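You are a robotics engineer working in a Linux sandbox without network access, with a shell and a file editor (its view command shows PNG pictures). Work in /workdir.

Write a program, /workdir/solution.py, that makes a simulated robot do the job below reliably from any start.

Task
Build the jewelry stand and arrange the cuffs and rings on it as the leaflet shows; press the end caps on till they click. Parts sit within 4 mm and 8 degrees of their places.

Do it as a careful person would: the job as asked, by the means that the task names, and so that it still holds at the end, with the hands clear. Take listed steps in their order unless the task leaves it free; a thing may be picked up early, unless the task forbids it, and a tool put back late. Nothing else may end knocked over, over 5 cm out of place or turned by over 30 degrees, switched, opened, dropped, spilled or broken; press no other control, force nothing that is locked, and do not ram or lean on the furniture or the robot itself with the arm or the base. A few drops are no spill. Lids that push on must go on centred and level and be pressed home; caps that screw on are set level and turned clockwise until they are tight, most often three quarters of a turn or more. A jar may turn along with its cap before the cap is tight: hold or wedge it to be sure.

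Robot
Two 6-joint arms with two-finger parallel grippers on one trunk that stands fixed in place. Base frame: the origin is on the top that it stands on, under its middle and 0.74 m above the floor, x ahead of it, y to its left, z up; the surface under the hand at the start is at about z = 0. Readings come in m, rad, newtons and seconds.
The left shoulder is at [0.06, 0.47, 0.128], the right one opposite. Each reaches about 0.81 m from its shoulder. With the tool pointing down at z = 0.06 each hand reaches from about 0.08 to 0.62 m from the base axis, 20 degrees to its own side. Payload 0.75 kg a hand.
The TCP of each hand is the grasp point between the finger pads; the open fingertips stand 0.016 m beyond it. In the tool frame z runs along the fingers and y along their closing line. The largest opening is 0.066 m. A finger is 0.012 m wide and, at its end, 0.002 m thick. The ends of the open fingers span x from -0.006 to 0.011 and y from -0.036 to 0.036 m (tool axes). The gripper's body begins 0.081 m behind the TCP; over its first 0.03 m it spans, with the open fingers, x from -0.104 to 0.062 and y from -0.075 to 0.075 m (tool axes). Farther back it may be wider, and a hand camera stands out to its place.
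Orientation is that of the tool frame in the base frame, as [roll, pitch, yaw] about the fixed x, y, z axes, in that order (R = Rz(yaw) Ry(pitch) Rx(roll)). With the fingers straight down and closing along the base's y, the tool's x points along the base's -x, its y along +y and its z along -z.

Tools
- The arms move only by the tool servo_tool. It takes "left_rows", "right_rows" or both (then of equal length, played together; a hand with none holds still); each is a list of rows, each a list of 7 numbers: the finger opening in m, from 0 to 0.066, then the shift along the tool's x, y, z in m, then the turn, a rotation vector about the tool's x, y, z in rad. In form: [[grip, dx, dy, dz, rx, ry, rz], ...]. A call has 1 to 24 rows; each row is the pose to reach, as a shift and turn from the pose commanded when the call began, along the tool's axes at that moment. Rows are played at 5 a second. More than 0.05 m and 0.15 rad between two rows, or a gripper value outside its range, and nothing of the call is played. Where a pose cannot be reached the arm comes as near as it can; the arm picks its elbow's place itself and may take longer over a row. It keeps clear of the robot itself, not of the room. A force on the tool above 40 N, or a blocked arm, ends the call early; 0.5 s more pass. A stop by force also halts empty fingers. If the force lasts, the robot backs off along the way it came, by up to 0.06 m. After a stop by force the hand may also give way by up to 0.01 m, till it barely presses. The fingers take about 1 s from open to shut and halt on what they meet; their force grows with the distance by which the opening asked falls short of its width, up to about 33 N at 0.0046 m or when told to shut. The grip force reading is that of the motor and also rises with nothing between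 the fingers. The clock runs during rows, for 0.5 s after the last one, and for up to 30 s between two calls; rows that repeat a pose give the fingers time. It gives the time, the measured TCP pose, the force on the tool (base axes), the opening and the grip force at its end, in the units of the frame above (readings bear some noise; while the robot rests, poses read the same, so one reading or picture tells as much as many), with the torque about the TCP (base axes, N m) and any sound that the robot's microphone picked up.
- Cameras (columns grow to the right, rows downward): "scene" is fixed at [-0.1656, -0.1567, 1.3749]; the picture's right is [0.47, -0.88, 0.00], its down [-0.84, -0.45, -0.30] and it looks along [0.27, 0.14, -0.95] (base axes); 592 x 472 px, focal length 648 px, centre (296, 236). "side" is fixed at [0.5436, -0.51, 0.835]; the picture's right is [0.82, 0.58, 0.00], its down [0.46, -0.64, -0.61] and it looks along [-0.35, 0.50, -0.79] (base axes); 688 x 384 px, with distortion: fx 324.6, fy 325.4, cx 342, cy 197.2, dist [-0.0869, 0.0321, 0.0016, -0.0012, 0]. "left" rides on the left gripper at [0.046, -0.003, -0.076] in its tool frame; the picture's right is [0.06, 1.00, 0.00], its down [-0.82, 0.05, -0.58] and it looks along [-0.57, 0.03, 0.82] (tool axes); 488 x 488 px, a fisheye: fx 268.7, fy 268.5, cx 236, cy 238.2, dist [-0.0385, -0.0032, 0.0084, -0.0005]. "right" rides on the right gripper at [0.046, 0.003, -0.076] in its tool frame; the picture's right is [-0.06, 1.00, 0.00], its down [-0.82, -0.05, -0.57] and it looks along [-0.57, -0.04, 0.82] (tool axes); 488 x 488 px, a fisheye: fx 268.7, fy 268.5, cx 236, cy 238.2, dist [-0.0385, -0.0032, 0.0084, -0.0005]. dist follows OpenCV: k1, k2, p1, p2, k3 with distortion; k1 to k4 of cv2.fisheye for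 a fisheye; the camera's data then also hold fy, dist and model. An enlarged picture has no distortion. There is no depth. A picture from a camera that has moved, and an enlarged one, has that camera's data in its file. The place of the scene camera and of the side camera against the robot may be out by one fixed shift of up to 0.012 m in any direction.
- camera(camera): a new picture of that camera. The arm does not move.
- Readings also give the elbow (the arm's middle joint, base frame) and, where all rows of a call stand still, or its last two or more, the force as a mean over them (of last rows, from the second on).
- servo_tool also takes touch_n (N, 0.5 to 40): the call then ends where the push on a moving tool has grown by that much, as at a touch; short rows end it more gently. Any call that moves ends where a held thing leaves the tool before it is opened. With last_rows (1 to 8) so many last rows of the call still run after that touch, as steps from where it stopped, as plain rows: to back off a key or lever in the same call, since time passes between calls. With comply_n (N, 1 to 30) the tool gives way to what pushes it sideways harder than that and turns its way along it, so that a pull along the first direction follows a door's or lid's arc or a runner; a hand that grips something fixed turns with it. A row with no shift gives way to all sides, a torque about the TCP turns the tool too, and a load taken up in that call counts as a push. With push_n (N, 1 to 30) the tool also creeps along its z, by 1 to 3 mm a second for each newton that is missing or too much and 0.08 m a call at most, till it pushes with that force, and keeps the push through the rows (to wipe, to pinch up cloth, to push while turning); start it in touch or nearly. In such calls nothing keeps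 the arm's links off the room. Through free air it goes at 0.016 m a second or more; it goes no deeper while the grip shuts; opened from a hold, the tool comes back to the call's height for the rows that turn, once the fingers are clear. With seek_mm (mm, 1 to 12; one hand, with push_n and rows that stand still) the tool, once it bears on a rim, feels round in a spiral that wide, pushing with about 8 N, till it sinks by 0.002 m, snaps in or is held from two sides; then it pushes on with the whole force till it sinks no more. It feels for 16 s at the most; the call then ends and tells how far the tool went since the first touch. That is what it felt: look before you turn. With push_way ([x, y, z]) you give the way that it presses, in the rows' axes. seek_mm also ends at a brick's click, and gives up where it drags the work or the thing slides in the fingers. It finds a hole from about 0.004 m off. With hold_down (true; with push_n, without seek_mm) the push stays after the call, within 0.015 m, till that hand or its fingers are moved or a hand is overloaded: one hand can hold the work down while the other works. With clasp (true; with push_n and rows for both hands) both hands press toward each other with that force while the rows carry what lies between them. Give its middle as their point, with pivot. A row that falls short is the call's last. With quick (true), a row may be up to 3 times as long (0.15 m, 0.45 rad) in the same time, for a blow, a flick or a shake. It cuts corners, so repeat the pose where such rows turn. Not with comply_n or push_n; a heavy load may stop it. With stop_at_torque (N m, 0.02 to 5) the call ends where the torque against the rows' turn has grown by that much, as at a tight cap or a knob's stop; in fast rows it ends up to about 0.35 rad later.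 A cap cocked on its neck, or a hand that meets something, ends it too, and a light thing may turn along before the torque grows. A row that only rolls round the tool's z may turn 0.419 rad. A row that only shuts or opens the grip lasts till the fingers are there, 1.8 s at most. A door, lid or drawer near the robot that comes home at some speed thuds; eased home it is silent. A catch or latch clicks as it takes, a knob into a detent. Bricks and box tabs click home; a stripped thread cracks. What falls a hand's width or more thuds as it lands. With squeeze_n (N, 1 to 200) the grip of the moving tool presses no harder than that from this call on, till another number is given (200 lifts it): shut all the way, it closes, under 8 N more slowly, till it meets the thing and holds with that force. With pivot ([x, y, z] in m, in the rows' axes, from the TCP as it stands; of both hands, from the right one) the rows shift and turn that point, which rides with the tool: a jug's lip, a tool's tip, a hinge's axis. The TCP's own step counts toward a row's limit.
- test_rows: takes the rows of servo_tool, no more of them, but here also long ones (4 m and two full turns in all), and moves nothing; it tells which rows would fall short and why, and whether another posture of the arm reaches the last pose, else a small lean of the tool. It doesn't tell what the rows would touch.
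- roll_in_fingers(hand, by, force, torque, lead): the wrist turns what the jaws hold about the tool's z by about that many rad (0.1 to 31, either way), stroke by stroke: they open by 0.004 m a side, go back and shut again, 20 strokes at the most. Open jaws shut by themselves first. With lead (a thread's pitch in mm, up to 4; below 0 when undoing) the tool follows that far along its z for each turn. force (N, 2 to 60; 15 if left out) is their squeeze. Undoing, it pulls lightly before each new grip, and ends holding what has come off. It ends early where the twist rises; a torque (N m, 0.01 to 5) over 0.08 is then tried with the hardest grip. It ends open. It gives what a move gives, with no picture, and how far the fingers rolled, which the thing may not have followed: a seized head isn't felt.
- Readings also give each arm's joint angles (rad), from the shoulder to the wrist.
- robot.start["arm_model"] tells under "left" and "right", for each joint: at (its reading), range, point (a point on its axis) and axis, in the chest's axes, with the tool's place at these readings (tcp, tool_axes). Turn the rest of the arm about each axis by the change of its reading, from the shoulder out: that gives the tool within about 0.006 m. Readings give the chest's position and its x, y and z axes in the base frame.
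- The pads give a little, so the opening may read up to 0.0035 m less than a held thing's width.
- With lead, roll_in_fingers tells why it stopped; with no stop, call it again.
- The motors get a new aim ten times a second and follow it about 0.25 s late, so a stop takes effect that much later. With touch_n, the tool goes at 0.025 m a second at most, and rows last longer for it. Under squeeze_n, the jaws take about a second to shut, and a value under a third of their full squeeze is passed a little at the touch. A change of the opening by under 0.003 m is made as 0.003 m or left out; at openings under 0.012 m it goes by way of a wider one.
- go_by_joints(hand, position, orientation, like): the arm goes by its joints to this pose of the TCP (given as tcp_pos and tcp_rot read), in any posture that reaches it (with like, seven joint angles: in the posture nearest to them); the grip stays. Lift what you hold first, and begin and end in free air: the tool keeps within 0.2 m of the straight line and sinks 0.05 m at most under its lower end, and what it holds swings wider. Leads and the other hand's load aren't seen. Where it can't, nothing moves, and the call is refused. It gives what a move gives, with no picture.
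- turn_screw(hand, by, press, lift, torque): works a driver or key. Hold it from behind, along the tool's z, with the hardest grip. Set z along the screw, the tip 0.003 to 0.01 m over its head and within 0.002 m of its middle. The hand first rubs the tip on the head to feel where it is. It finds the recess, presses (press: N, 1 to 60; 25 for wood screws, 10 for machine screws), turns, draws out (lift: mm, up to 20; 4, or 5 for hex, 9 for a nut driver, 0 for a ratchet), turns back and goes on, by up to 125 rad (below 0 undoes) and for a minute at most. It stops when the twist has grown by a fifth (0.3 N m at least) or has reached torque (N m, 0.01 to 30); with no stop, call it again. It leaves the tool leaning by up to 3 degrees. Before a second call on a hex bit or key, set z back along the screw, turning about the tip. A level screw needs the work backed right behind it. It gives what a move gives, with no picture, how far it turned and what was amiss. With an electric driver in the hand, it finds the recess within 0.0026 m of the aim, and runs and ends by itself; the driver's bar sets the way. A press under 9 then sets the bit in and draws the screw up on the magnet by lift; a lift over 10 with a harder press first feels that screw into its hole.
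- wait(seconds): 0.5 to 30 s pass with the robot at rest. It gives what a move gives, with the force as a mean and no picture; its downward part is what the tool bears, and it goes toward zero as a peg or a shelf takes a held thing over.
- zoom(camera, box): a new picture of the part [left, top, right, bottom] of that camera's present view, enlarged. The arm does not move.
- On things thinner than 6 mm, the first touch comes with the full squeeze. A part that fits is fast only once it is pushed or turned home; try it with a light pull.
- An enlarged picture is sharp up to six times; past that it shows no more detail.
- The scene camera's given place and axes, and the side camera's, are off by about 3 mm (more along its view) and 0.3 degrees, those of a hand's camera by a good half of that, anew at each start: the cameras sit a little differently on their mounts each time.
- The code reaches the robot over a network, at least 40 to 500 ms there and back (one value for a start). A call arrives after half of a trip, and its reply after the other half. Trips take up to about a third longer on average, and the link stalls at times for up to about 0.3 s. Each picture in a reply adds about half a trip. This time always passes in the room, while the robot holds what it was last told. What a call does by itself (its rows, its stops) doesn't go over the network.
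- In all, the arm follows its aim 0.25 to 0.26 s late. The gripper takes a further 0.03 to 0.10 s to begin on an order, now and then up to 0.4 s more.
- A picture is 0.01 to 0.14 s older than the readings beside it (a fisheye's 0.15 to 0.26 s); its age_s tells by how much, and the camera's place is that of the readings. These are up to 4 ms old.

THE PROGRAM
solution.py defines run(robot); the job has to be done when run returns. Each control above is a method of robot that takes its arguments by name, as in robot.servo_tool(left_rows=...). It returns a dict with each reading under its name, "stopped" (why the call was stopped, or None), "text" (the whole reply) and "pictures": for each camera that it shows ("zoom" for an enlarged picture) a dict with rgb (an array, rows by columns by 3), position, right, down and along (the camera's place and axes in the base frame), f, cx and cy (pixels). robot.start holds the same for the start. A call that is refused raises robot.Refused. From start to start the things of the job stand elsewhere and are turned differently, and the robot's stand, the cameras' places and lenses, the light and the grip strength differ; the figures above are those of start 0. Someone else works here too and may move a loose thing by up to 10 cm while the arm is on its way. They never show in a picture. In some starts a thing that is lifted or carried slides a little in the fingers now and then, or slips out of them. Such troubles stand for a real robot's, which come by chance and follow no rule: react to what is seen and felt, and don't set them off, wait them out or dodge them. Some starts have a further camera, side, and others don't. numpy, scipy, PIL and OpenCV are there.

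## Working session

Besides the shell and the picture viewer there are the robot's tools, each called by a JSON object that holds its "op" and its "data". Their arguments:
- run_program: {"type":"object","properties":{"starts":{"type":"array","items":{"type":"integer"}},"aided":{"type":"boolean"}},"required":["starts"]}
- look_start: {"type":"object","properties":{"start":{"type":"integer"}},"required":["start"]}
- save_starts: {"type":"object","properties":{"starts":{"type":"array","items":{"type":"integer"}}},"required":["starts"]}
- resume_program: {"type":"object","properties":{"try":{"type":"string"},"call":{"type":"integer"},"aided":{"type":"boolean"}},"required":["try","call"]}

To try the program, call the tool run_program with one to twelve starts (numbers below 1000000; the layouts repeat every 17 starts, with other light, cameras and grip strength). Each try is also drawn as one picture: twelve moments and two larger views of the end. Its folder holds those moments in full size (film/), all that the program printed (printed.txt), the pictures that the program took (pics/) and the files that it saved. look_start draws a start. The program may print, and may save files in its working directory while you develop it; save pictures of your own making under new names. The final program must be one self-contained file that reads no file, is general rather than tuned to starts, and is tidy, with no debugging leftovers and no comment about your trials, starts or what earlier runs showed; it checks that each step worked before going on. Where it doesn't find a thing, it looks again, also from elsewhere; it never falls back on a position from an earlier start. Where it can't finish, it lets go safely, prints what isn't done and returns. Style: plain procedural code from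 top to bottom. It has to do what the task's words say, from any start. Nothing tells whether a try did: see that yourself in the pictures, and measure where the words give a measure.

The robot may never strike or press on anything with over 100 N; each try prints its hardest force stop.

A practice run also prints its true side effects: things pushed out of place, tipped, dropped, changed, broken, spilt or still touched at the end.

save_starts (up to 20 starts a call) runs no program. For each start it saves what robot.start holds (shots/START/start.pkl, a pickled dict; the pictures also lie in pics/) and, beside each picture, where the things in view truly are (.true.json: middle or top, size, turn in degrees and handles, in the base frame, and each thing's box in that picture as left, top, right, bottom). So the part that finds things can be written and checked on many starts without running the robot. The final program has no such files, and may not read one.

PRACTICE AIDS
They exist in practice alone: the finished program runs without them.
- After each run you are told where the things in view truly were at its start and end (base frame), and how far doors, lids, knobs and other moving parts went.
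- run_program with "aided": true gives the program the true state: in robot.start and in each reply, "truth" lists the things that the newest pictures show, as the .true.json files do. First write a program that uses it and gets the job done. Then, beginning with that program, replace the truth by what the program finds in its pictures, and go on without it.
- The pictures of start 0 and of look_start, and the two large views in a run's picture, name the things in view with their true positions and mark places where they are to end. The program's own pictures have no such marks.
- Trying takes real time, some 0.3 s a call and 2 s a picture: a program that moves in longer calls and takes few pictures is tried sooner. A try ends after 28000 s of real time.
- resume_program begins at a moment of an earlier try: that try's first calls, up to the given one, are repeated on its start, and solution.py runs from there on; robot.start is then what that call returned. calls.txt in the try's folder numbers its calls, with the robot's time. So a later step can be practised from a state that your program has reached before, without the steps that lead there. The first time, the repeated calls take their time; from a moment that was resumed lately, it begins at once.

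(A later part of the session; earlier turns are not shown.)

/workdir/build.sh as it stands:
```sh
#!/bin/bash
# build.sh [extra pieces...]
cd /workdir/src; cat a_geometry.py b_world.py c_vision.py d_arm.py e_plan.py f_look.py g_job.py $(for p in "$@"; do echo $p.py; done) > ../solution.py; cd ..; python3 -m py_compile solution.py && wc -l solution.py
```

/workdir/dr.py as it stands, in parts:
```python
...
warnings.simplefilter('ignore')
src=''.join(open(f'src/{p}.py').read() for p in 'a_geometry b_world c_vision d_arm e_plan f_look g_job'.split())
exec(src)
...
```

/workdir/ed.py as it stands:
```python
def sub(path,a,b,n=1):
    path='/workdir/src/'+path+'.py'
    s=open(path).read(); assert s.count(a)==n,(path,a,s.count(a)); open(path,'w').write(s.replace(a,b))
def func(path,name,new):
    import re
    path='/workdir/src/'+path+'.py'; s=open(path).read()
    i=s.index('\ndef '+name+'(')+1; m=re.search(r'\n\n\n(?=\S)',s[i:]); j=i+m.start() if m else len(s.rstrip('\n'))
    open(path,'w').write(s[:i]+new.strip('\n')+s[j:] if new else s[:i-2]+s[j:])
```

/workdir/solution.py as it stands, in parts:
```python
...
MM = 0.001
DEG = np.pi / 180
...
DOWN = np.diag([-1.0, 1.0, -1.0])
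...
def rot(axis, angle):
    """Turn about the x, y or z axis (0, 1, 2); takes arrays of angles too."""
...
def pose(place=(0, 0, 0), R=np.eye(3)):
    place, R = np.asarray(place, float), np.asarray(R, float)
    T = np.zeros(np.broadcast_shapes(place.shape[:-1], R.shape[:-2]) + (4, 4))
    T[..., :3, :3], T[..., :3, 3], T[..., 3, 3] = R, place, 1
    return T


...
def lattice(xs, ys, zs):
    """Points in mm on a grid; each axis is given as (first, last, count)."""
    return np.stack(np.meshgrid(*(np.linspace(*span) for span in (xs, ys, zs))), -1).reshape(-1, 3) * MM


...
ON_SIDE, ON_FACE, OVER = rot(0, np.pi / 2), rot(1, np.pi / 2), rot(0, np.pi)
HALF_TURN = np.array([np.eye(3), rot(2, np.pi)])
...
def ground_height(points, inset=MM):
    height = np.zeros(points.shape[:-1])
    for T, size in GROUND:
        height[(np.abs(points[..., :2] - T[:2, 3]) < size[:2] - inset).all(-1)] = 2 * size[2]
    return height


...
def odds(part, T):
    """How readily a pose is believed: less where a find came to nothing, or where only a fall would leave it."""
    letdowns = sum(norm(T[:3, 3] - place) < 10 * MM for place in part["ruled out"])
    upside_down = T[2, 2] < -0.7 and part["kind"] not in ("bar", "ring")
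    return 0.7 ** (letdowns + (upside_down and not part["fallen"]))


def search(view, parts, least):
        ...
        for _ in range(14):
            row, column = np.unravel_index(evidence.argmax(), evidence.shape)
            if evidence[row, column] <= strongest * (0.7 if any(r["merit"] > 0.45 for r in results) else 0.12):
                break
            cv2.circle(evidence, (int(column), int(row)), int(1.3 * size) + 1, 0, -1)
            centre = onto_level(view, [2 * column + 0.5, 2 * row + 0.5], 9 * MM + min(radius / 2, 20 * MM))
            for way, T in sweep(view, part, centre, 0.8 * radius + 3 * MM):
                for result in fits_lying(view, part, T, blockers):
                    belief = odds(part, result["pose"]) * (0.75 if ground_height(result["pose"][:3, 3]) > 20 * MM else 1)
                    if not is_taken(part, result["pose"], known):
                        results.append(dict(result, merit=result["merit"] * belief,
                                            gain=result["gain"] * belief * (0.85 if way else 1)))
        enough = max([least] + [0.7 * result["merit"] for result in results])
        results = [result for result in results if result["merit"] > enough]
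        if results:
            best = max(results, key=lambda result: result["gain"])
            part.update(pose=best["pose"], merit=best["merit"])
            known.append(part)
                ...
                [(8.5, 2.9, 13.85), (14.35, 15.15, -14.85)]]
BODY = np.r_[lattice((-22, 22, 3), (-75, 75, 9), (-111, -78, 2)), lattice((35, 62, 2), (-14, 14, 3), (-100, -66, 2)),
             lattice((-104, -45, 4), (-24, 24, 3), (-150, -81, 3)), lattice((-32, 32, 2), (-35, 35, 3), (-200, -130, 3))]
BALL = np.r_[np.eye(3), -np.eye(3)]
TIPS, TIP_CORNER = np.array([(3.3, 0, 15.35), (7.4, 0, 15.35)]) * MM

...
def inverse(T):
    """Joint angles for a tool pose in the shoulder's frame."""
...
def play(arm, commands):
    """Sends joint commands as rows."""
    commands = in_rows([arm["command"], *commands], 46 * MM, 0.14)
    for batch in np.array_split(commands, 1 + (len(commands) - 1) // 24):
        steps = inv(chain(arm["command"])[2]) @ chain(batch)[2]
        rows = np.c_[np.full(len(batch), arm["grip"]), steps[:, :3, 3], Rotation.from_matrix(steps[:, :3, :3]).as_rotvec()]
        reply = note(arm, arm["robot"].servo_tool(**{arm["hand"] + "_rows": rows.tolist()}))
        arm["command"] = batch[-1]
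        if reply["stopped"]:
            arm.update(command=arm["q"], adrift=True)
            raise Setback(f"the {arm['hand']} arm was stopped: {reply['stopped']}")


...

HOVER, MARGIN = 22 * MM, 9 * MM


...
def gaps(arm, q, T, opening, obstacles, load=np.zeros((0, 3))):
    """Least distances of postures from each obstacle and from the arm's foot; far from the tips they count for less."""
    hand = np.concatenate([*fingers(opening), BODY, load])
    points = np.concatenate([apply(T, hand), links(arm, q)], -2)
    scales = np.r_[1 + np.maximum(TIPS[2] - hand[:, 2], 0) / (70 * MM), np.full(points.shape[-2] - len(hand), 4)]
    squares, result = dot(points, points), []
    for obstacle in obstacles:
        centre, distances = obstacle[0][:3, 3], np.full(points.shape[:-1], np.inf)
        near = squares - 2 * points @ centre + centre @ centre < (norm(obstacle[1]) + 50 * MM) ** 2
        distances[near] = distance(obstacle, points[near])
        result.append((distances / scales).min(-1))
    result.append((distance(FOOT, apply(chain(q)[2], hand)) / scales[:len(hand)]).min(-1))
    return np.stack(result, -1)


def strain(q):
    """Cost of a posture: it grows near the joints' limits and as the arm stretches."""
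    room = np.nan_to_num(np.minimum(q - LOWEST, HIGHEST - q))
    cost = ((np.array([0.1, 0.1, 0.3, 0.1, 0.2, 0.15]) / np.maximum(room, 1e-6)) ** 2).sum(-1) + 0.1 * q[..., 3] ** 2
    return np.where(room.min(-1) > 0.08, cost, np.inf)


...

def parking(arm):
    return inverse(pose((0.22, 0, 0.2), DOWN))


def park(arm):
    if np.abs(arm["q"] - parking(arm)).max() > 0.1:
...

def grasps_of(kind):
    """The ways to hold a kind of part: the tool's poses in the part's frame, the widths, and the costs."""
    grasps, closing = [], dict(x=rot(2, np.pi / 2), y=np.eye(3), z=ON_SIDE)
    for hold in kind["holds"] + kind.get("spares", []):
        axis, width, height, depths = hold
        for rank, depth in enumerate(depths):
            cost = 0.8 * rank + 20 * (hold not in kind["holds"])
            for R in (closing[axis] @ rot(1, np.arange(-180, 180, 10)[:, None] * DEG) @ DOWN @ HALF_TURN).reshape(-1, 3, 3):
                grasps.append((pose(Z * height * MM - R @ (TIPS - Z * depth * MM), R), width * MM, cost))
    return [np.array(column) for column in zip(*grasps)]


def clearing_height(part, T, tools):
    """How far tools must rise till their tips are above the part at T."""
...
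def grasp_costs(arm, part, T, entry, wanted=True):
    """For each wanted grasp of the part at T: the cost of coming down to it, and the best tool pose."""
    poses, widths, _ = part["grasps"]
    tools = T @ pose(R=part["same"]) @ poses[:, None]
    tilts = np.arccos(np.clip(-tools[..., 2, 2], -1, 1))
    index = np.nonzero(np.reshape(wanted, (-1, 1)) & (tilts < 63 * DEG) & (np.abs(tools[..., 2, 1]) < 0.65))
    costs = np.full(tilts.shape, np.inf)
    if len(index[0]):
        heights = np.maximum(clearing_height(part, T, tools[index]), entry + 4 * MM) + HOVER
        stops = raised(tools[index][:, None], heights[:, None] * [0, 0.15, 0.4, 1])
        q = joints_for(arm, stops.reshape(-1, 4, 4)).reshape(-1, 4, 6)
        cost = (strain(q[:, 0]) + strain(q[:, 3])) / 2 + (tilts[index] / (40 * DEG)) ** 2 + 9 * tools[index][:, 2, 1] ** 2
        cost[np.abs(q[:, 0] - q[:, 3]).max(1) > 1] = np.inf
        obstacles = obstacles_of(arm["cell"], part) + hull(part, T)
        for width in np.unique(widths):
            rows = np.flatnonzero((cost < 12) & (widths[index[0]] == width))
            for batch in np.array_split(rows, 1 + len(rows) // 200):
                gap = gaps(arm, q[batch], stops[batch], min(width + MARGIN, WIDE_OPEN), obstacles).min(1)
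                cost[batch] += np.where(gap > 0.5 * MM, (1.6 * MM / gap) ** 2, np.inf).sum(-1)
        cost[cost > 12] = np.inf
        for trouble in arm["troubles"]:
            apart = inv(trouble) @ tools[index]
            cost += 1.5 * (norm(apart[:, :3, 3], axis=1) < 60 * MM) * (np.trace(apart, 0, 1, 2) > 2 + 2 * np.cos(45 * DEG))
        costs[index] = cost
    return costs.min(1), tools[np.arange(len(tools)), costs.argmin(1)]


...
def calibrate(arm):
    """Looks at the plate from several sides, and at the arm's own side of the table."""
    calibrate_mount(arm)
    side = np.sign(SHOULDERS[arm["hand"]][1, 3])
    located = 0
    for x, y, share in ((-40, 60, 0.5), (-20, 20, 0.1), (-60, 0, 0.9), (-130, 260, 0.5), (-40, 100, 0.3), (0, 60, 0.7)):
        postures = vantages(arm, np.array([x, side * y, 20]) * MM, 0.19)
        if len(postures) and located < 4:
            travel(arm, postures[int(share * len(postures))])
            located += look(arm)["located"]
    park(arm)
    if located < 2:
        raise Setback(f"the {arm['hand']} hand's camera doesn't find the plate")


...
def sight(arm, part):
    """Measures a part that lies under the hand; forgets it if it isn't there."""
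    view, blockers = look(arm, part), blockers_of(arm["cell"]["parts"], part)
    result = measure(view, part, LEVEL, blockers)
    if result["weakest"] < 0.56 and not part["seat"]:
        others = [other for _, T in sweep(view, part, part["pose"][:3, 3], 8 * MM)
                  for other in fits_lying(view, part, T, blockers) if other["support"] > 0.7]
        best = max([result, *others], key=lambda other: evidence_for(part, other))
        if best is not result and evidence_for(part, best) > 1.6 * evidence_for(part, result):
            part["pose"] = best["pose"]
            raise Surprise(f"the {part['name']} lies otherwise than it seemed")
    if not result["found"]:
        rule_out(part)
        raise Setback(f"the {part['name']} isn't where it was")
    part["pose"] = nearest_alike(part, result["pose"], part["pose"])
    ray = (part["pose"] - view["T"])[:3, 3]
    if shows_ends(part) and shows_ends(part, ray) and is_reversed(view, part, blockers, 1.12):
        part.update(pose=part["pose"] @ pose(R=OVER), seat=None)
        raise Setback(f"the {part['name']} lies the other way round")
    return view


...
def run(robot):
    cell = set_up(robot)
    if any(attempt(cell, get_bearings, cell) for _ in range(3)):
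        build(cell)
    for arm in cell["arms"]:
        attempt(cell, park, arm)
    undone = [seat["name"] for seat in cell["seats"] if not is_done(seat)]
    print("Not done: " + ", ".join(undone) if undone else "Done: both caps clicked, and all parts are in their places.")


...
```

View /workdir/v/m.png

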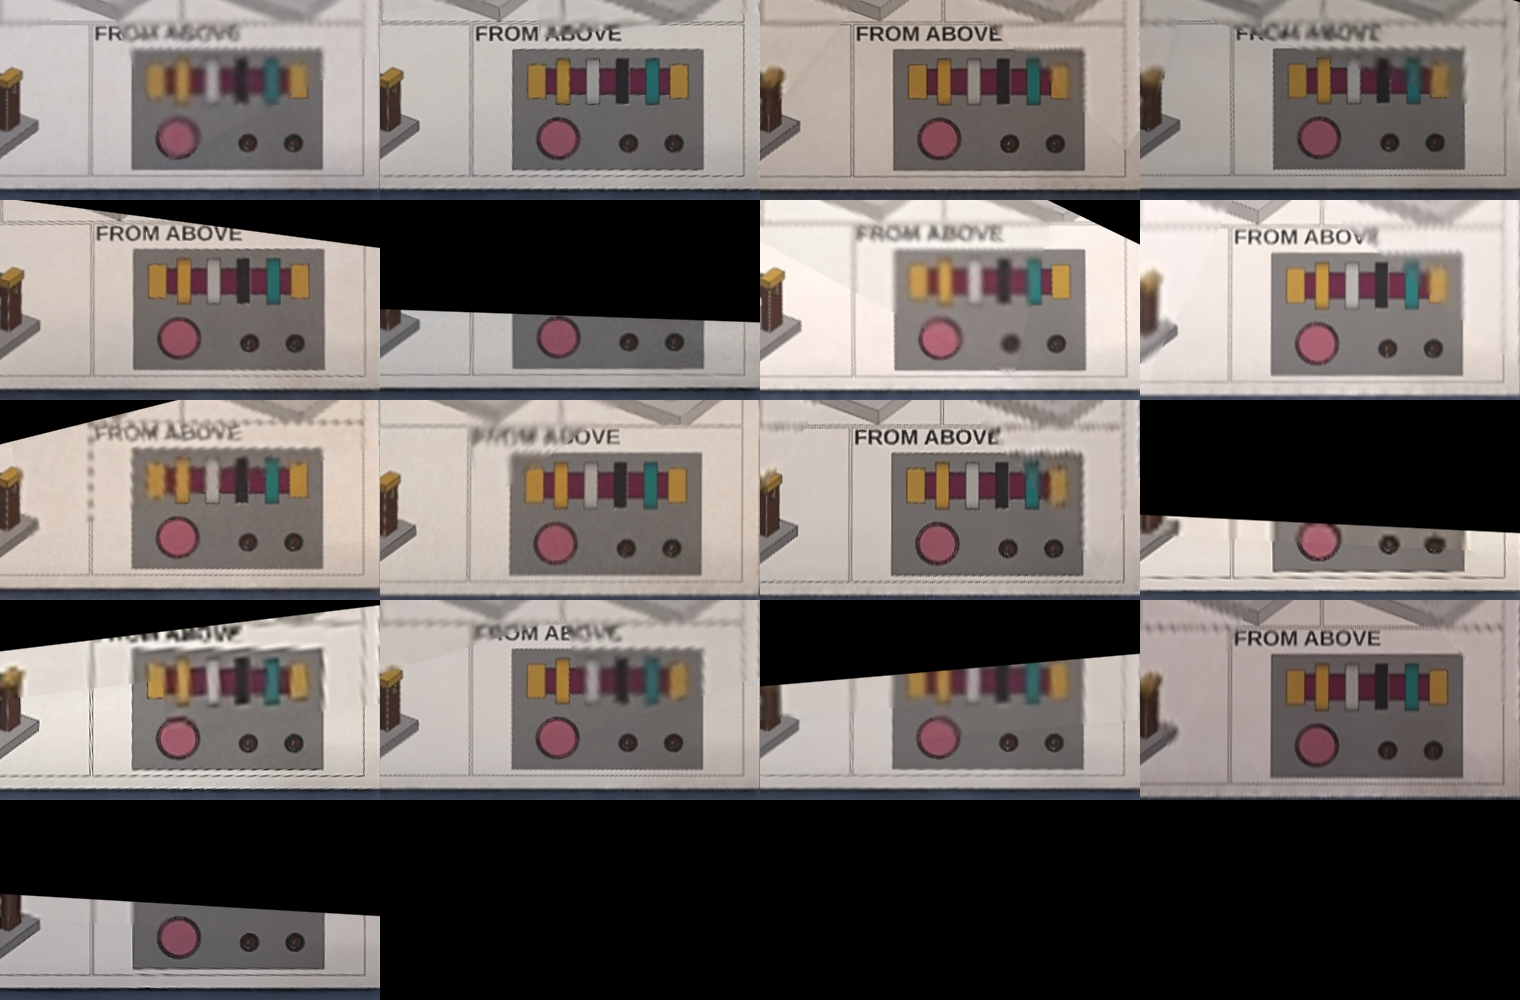

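```bash
cd /workdir; cat > e3.py <<'E'
from ed import *
sub('c_vision','''                    belief = odds(part, result["pose"]) * (0.75 if ground_height(result["pose"][:3, 3]) > 20 * MM else 1)
''','''                    on_block = ground_height(result["pose"][:3, 3]) > 20 * MM
                    belief = odds(part, result["pose"]) * (0.75 if on_block else 1)
''')
sub('d_arm','''BODY = np.r_[lattice((-22, 22, 3), (-75, 75, 9), (-111, -78, 2)), lattice((35, 62, 2), (-14, 14, 3), (-100, -66, 2)),
             lattice((-104, -45, 4), (-24, 24, 3), (-150, -81, 3)), lattice((-32, 32, 2), (-35, 35, 3), (-200, -130, 3))]''',
'''BODY = np.r_[lattice((-22, 22, 3), (-75, 75, 9), (-111, -78, 2)),
             lattice((35, 62, 2), (-14, 14, 3), (-100, -66, 2)),
             lattice((-104, -45, 4), (-24, 24, 3), (-150, -81, 3)),
             lattice((-32, 32, 2), (-35, 35, 3), (-200, -130, 3))]''')
sub('d_arm','''        rows = np.c_[np.full(len(batch), arm["grip"]), steps[:, :3, 3], Rotation.from_matrix(steps[:, :3, :3]).as_rotvec()]
''','''        turns = Rotation.from_matrix(steps[:, :3, :3]).as_rotvec()
        rows = np.c_[np.full(len(batch), arm["grip"]), steps[:, :3, 3], turns]
''')
func('e_plan','grasps_of','''
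def grasps_of(kind):
    """The ways to hold a kind of part: the tool's poses in the part's frame, the widths, and the costs."""
    grasps, closing = [], dict(x=rot(2, np.pi / 2), y=np.eye(3), z=ON_SIDE)
    pitches = (rot(1, np.arange(-180, 180, 10)[:, None] * DEG) @ DOWN @ HALF_TURN).reshape(-1, 3, 3)
    for hold in kind["holds"] + kind.get("spares", []):
        axis, width, height, depths = hold
        for rank, depth in enumerate(depths):
            cost = 0.8 * rank + 20 * (hold not in kind["holds"])
            for R in closing[axis] @ pitches:
                grasps.append((pose(Z * height * MM - R @ (TIPS - Z * depth * MM), R), width * MM, cost))
    return [np.array(column) for column in zip(*grasps)]
''')
sub('e_plan','''        cost = (strain(q[:, 0]) + strain(q[:, 3])) / 2 + (tilts[index] / (40 * DEG)) ** 2 + 9 * tools[index][:, 2, 1] ** 2
''','''        cost = (strain(q[:, 0]) + strain(q[:, 3])) / 2
        cost += (tilts[index] / (40 * DEG)) ** 2 + 9 * tools[index][:, 2, 1] ** 2
''')
sub('e_plan','''            cost += 1.5 * (norm(apart[:, :3, 3], axis=1) < 60 * MM) * (np.trace(apart, 0, 1, 2) > 2 + 2 * np.cos(45 * DEG))
''','''            parallel = np.trace(apart, 0, 1, 2) > 2 + 2 * np.cos(45 * DEG)
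            cost += 1.5 * parallel * (norm(apart[:, :3, 3], axis=1) < 60 * MM)
''')
sub('e_plan','''    """Least distances of postures from each obstacle and from the arm's foot; far from the tips they count for less."""''',
'''    """Least distances of postures from each obstacle and the arm's foot; far from the tips they count for less."""''')
sub('f_look','''    for x, y, share in ((-40, 60, 0.5), (-20, 20, 0.1), (-60, 0, 0.9), (-130, 260, 0.5), (-40, 100, 0.3), (0, 60, 0.7)):''',
'''    for x, y, share in ((-40, 60, 0.5), (-20, 20, 0.1), (-60, 0, 0.9), (-130, 260, 0.5), (-40, 100, 0.3),
                        (0, 60, 0.7)):''')
sub('g_job','''    print("Not done: " + ", ".join(undone) if undone else "Done: both caps clicked, and all parts are in their places.")''',
'''    if undone:
        print("Not done:", ", ".join(undone))
    else:
        print("Done: both caps clicked, and all parts are in their places.")''')
E
python3 e3.py; ./build.sh; awk 'length>120 {print FNR": "length}' solution.py; python3 - <<'E'
import ast,re,collections
s=open('/workdir/solution.py').read(); t=ast.parse(s)
loads=collections.Counter(n.id for n in ast.walk(t) if isinstance(n,ast.Name) and isinstance(n.ctx,ast.Load))
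top=[]
for n in t.body:
    if isinstance(n,(ast.FunctionDef,ast.ClassDef)): top.append(n.name)
    elif isinstance(n,ast.Assign): top+=[x.id for tg in n.targets for x in ast.walk(tg) if isinstance(x,ast.Name)]
    elif isinstance(n,(ast.Import,ast.ImportFrom)): top+=[a.asname or a.name for a in n.names]
print('unused',[n for n in top if not loads[n]], 'dups',[n for n,c in collections.Counter(top).items() if c>1])
for f in [n for n in ast.walk(t) if isinstance(n,ast.FunctionDef)]:
    L={n.id for n in ast.walk(f) if isinstance(n,ast.Name) and isinstance(n.ctx,ast.Load)}
    S={n.id for n in ast.walk(f) if isinstance(n,ast.Name) and isinstance(n.ctx,ast.Store)}|{a.arg for a in f.args.args}
    if S-L-{'_'}: print(f.name,S-L-{'_'})
print([ (i+1) for i,m in enumerate(s.split('\n')) if m!=m.rstrip()], [s[:m.start()].count('\n') for m in re.finditer(r'\n{4,}',s)], [s[:m.start()].count('\n') for m in re.finditer(r'[^\n]\n\n# ---',s)])
print(re.findall(r'.*(?:open\(|truth|debug|pickle).*',s))
E
grep -n '"merit"\|merit=' solution.py | cut -c1-140
```

```text
2004 solution.py
unused [] dups []
parking {'arm'}
[] [199, 750] [367]
[]
631:    return dict(result, merit=support * colour * shown * result["length"] / (result["length"] + shape["radius"]),
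713:            if evidence[row, column] <= strongest * (0.7 if any(r["merit"] > 0.45 for r in results) else 0.12):
722:                        results.append(dict(result, merit=result["merit"] * belief,
724:        enough = max([least] + [0.7 * result["merit"] for result in results])
725:        results = [result for result in results if result["merit"] > enough]
728:            part.update(pose=best["pose"], merit=best["merit"])
```

```bash
cd /workdir; cat > e3.py <<'E'
from ed import *
import re
sub('c_vision','part.update(pose=best["pose"], merit=best["merit"])','part["pose"] = best["pose"]')
sub('e_plan','''def parking(arm):
    return inverse(pose((0.22, 0, 0.2), DOWN))


''','')
sub('e_plan','''HOVER, MARGIN = 22 * MM, 9 * MM
''','''# How high the hand hovers over its work, by how much the fingers open wider than a part, and the
# posture in which an arm waits.
HOVER, MARGIN = 22 * MM, 9 * MM
PARKED = inverse(pose((0.22, 0, 0.2), DOWN))
''')
sub('e_plan','parking(arm)','PARKED',2)
sub('g_job','parking(arm)','PARKED')
for k,p in enumerate('a_geometry b_world c_vision d_arm e_plan f_look g_job'.split()):
    f=f'src/{p}.py'; s=open(f).read(); open(f,'w').write(('\n\n' if k else '')+s.strip('\n')+'\n')
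E
python3 e3.py; grep -n parking src/z_debug.py; ./build.sh; cp -r src src_039; cp solution.py final_039.py; python3 -c "
import re;s=open('solution.py').read();print([s[:m.start()].count('\n') for m in re.finditer(r'\n{4,}',s)], [s[:m.start()].count('\n') for m in re.finditer(r'[^\n]\n\n# ---',s)]); exec(s); print(PARKED)"
```

```text
2002 solution.py
[] []
[ 0.         -0.40248333  1.63221682  0.          1.91185917  0.        ]
```

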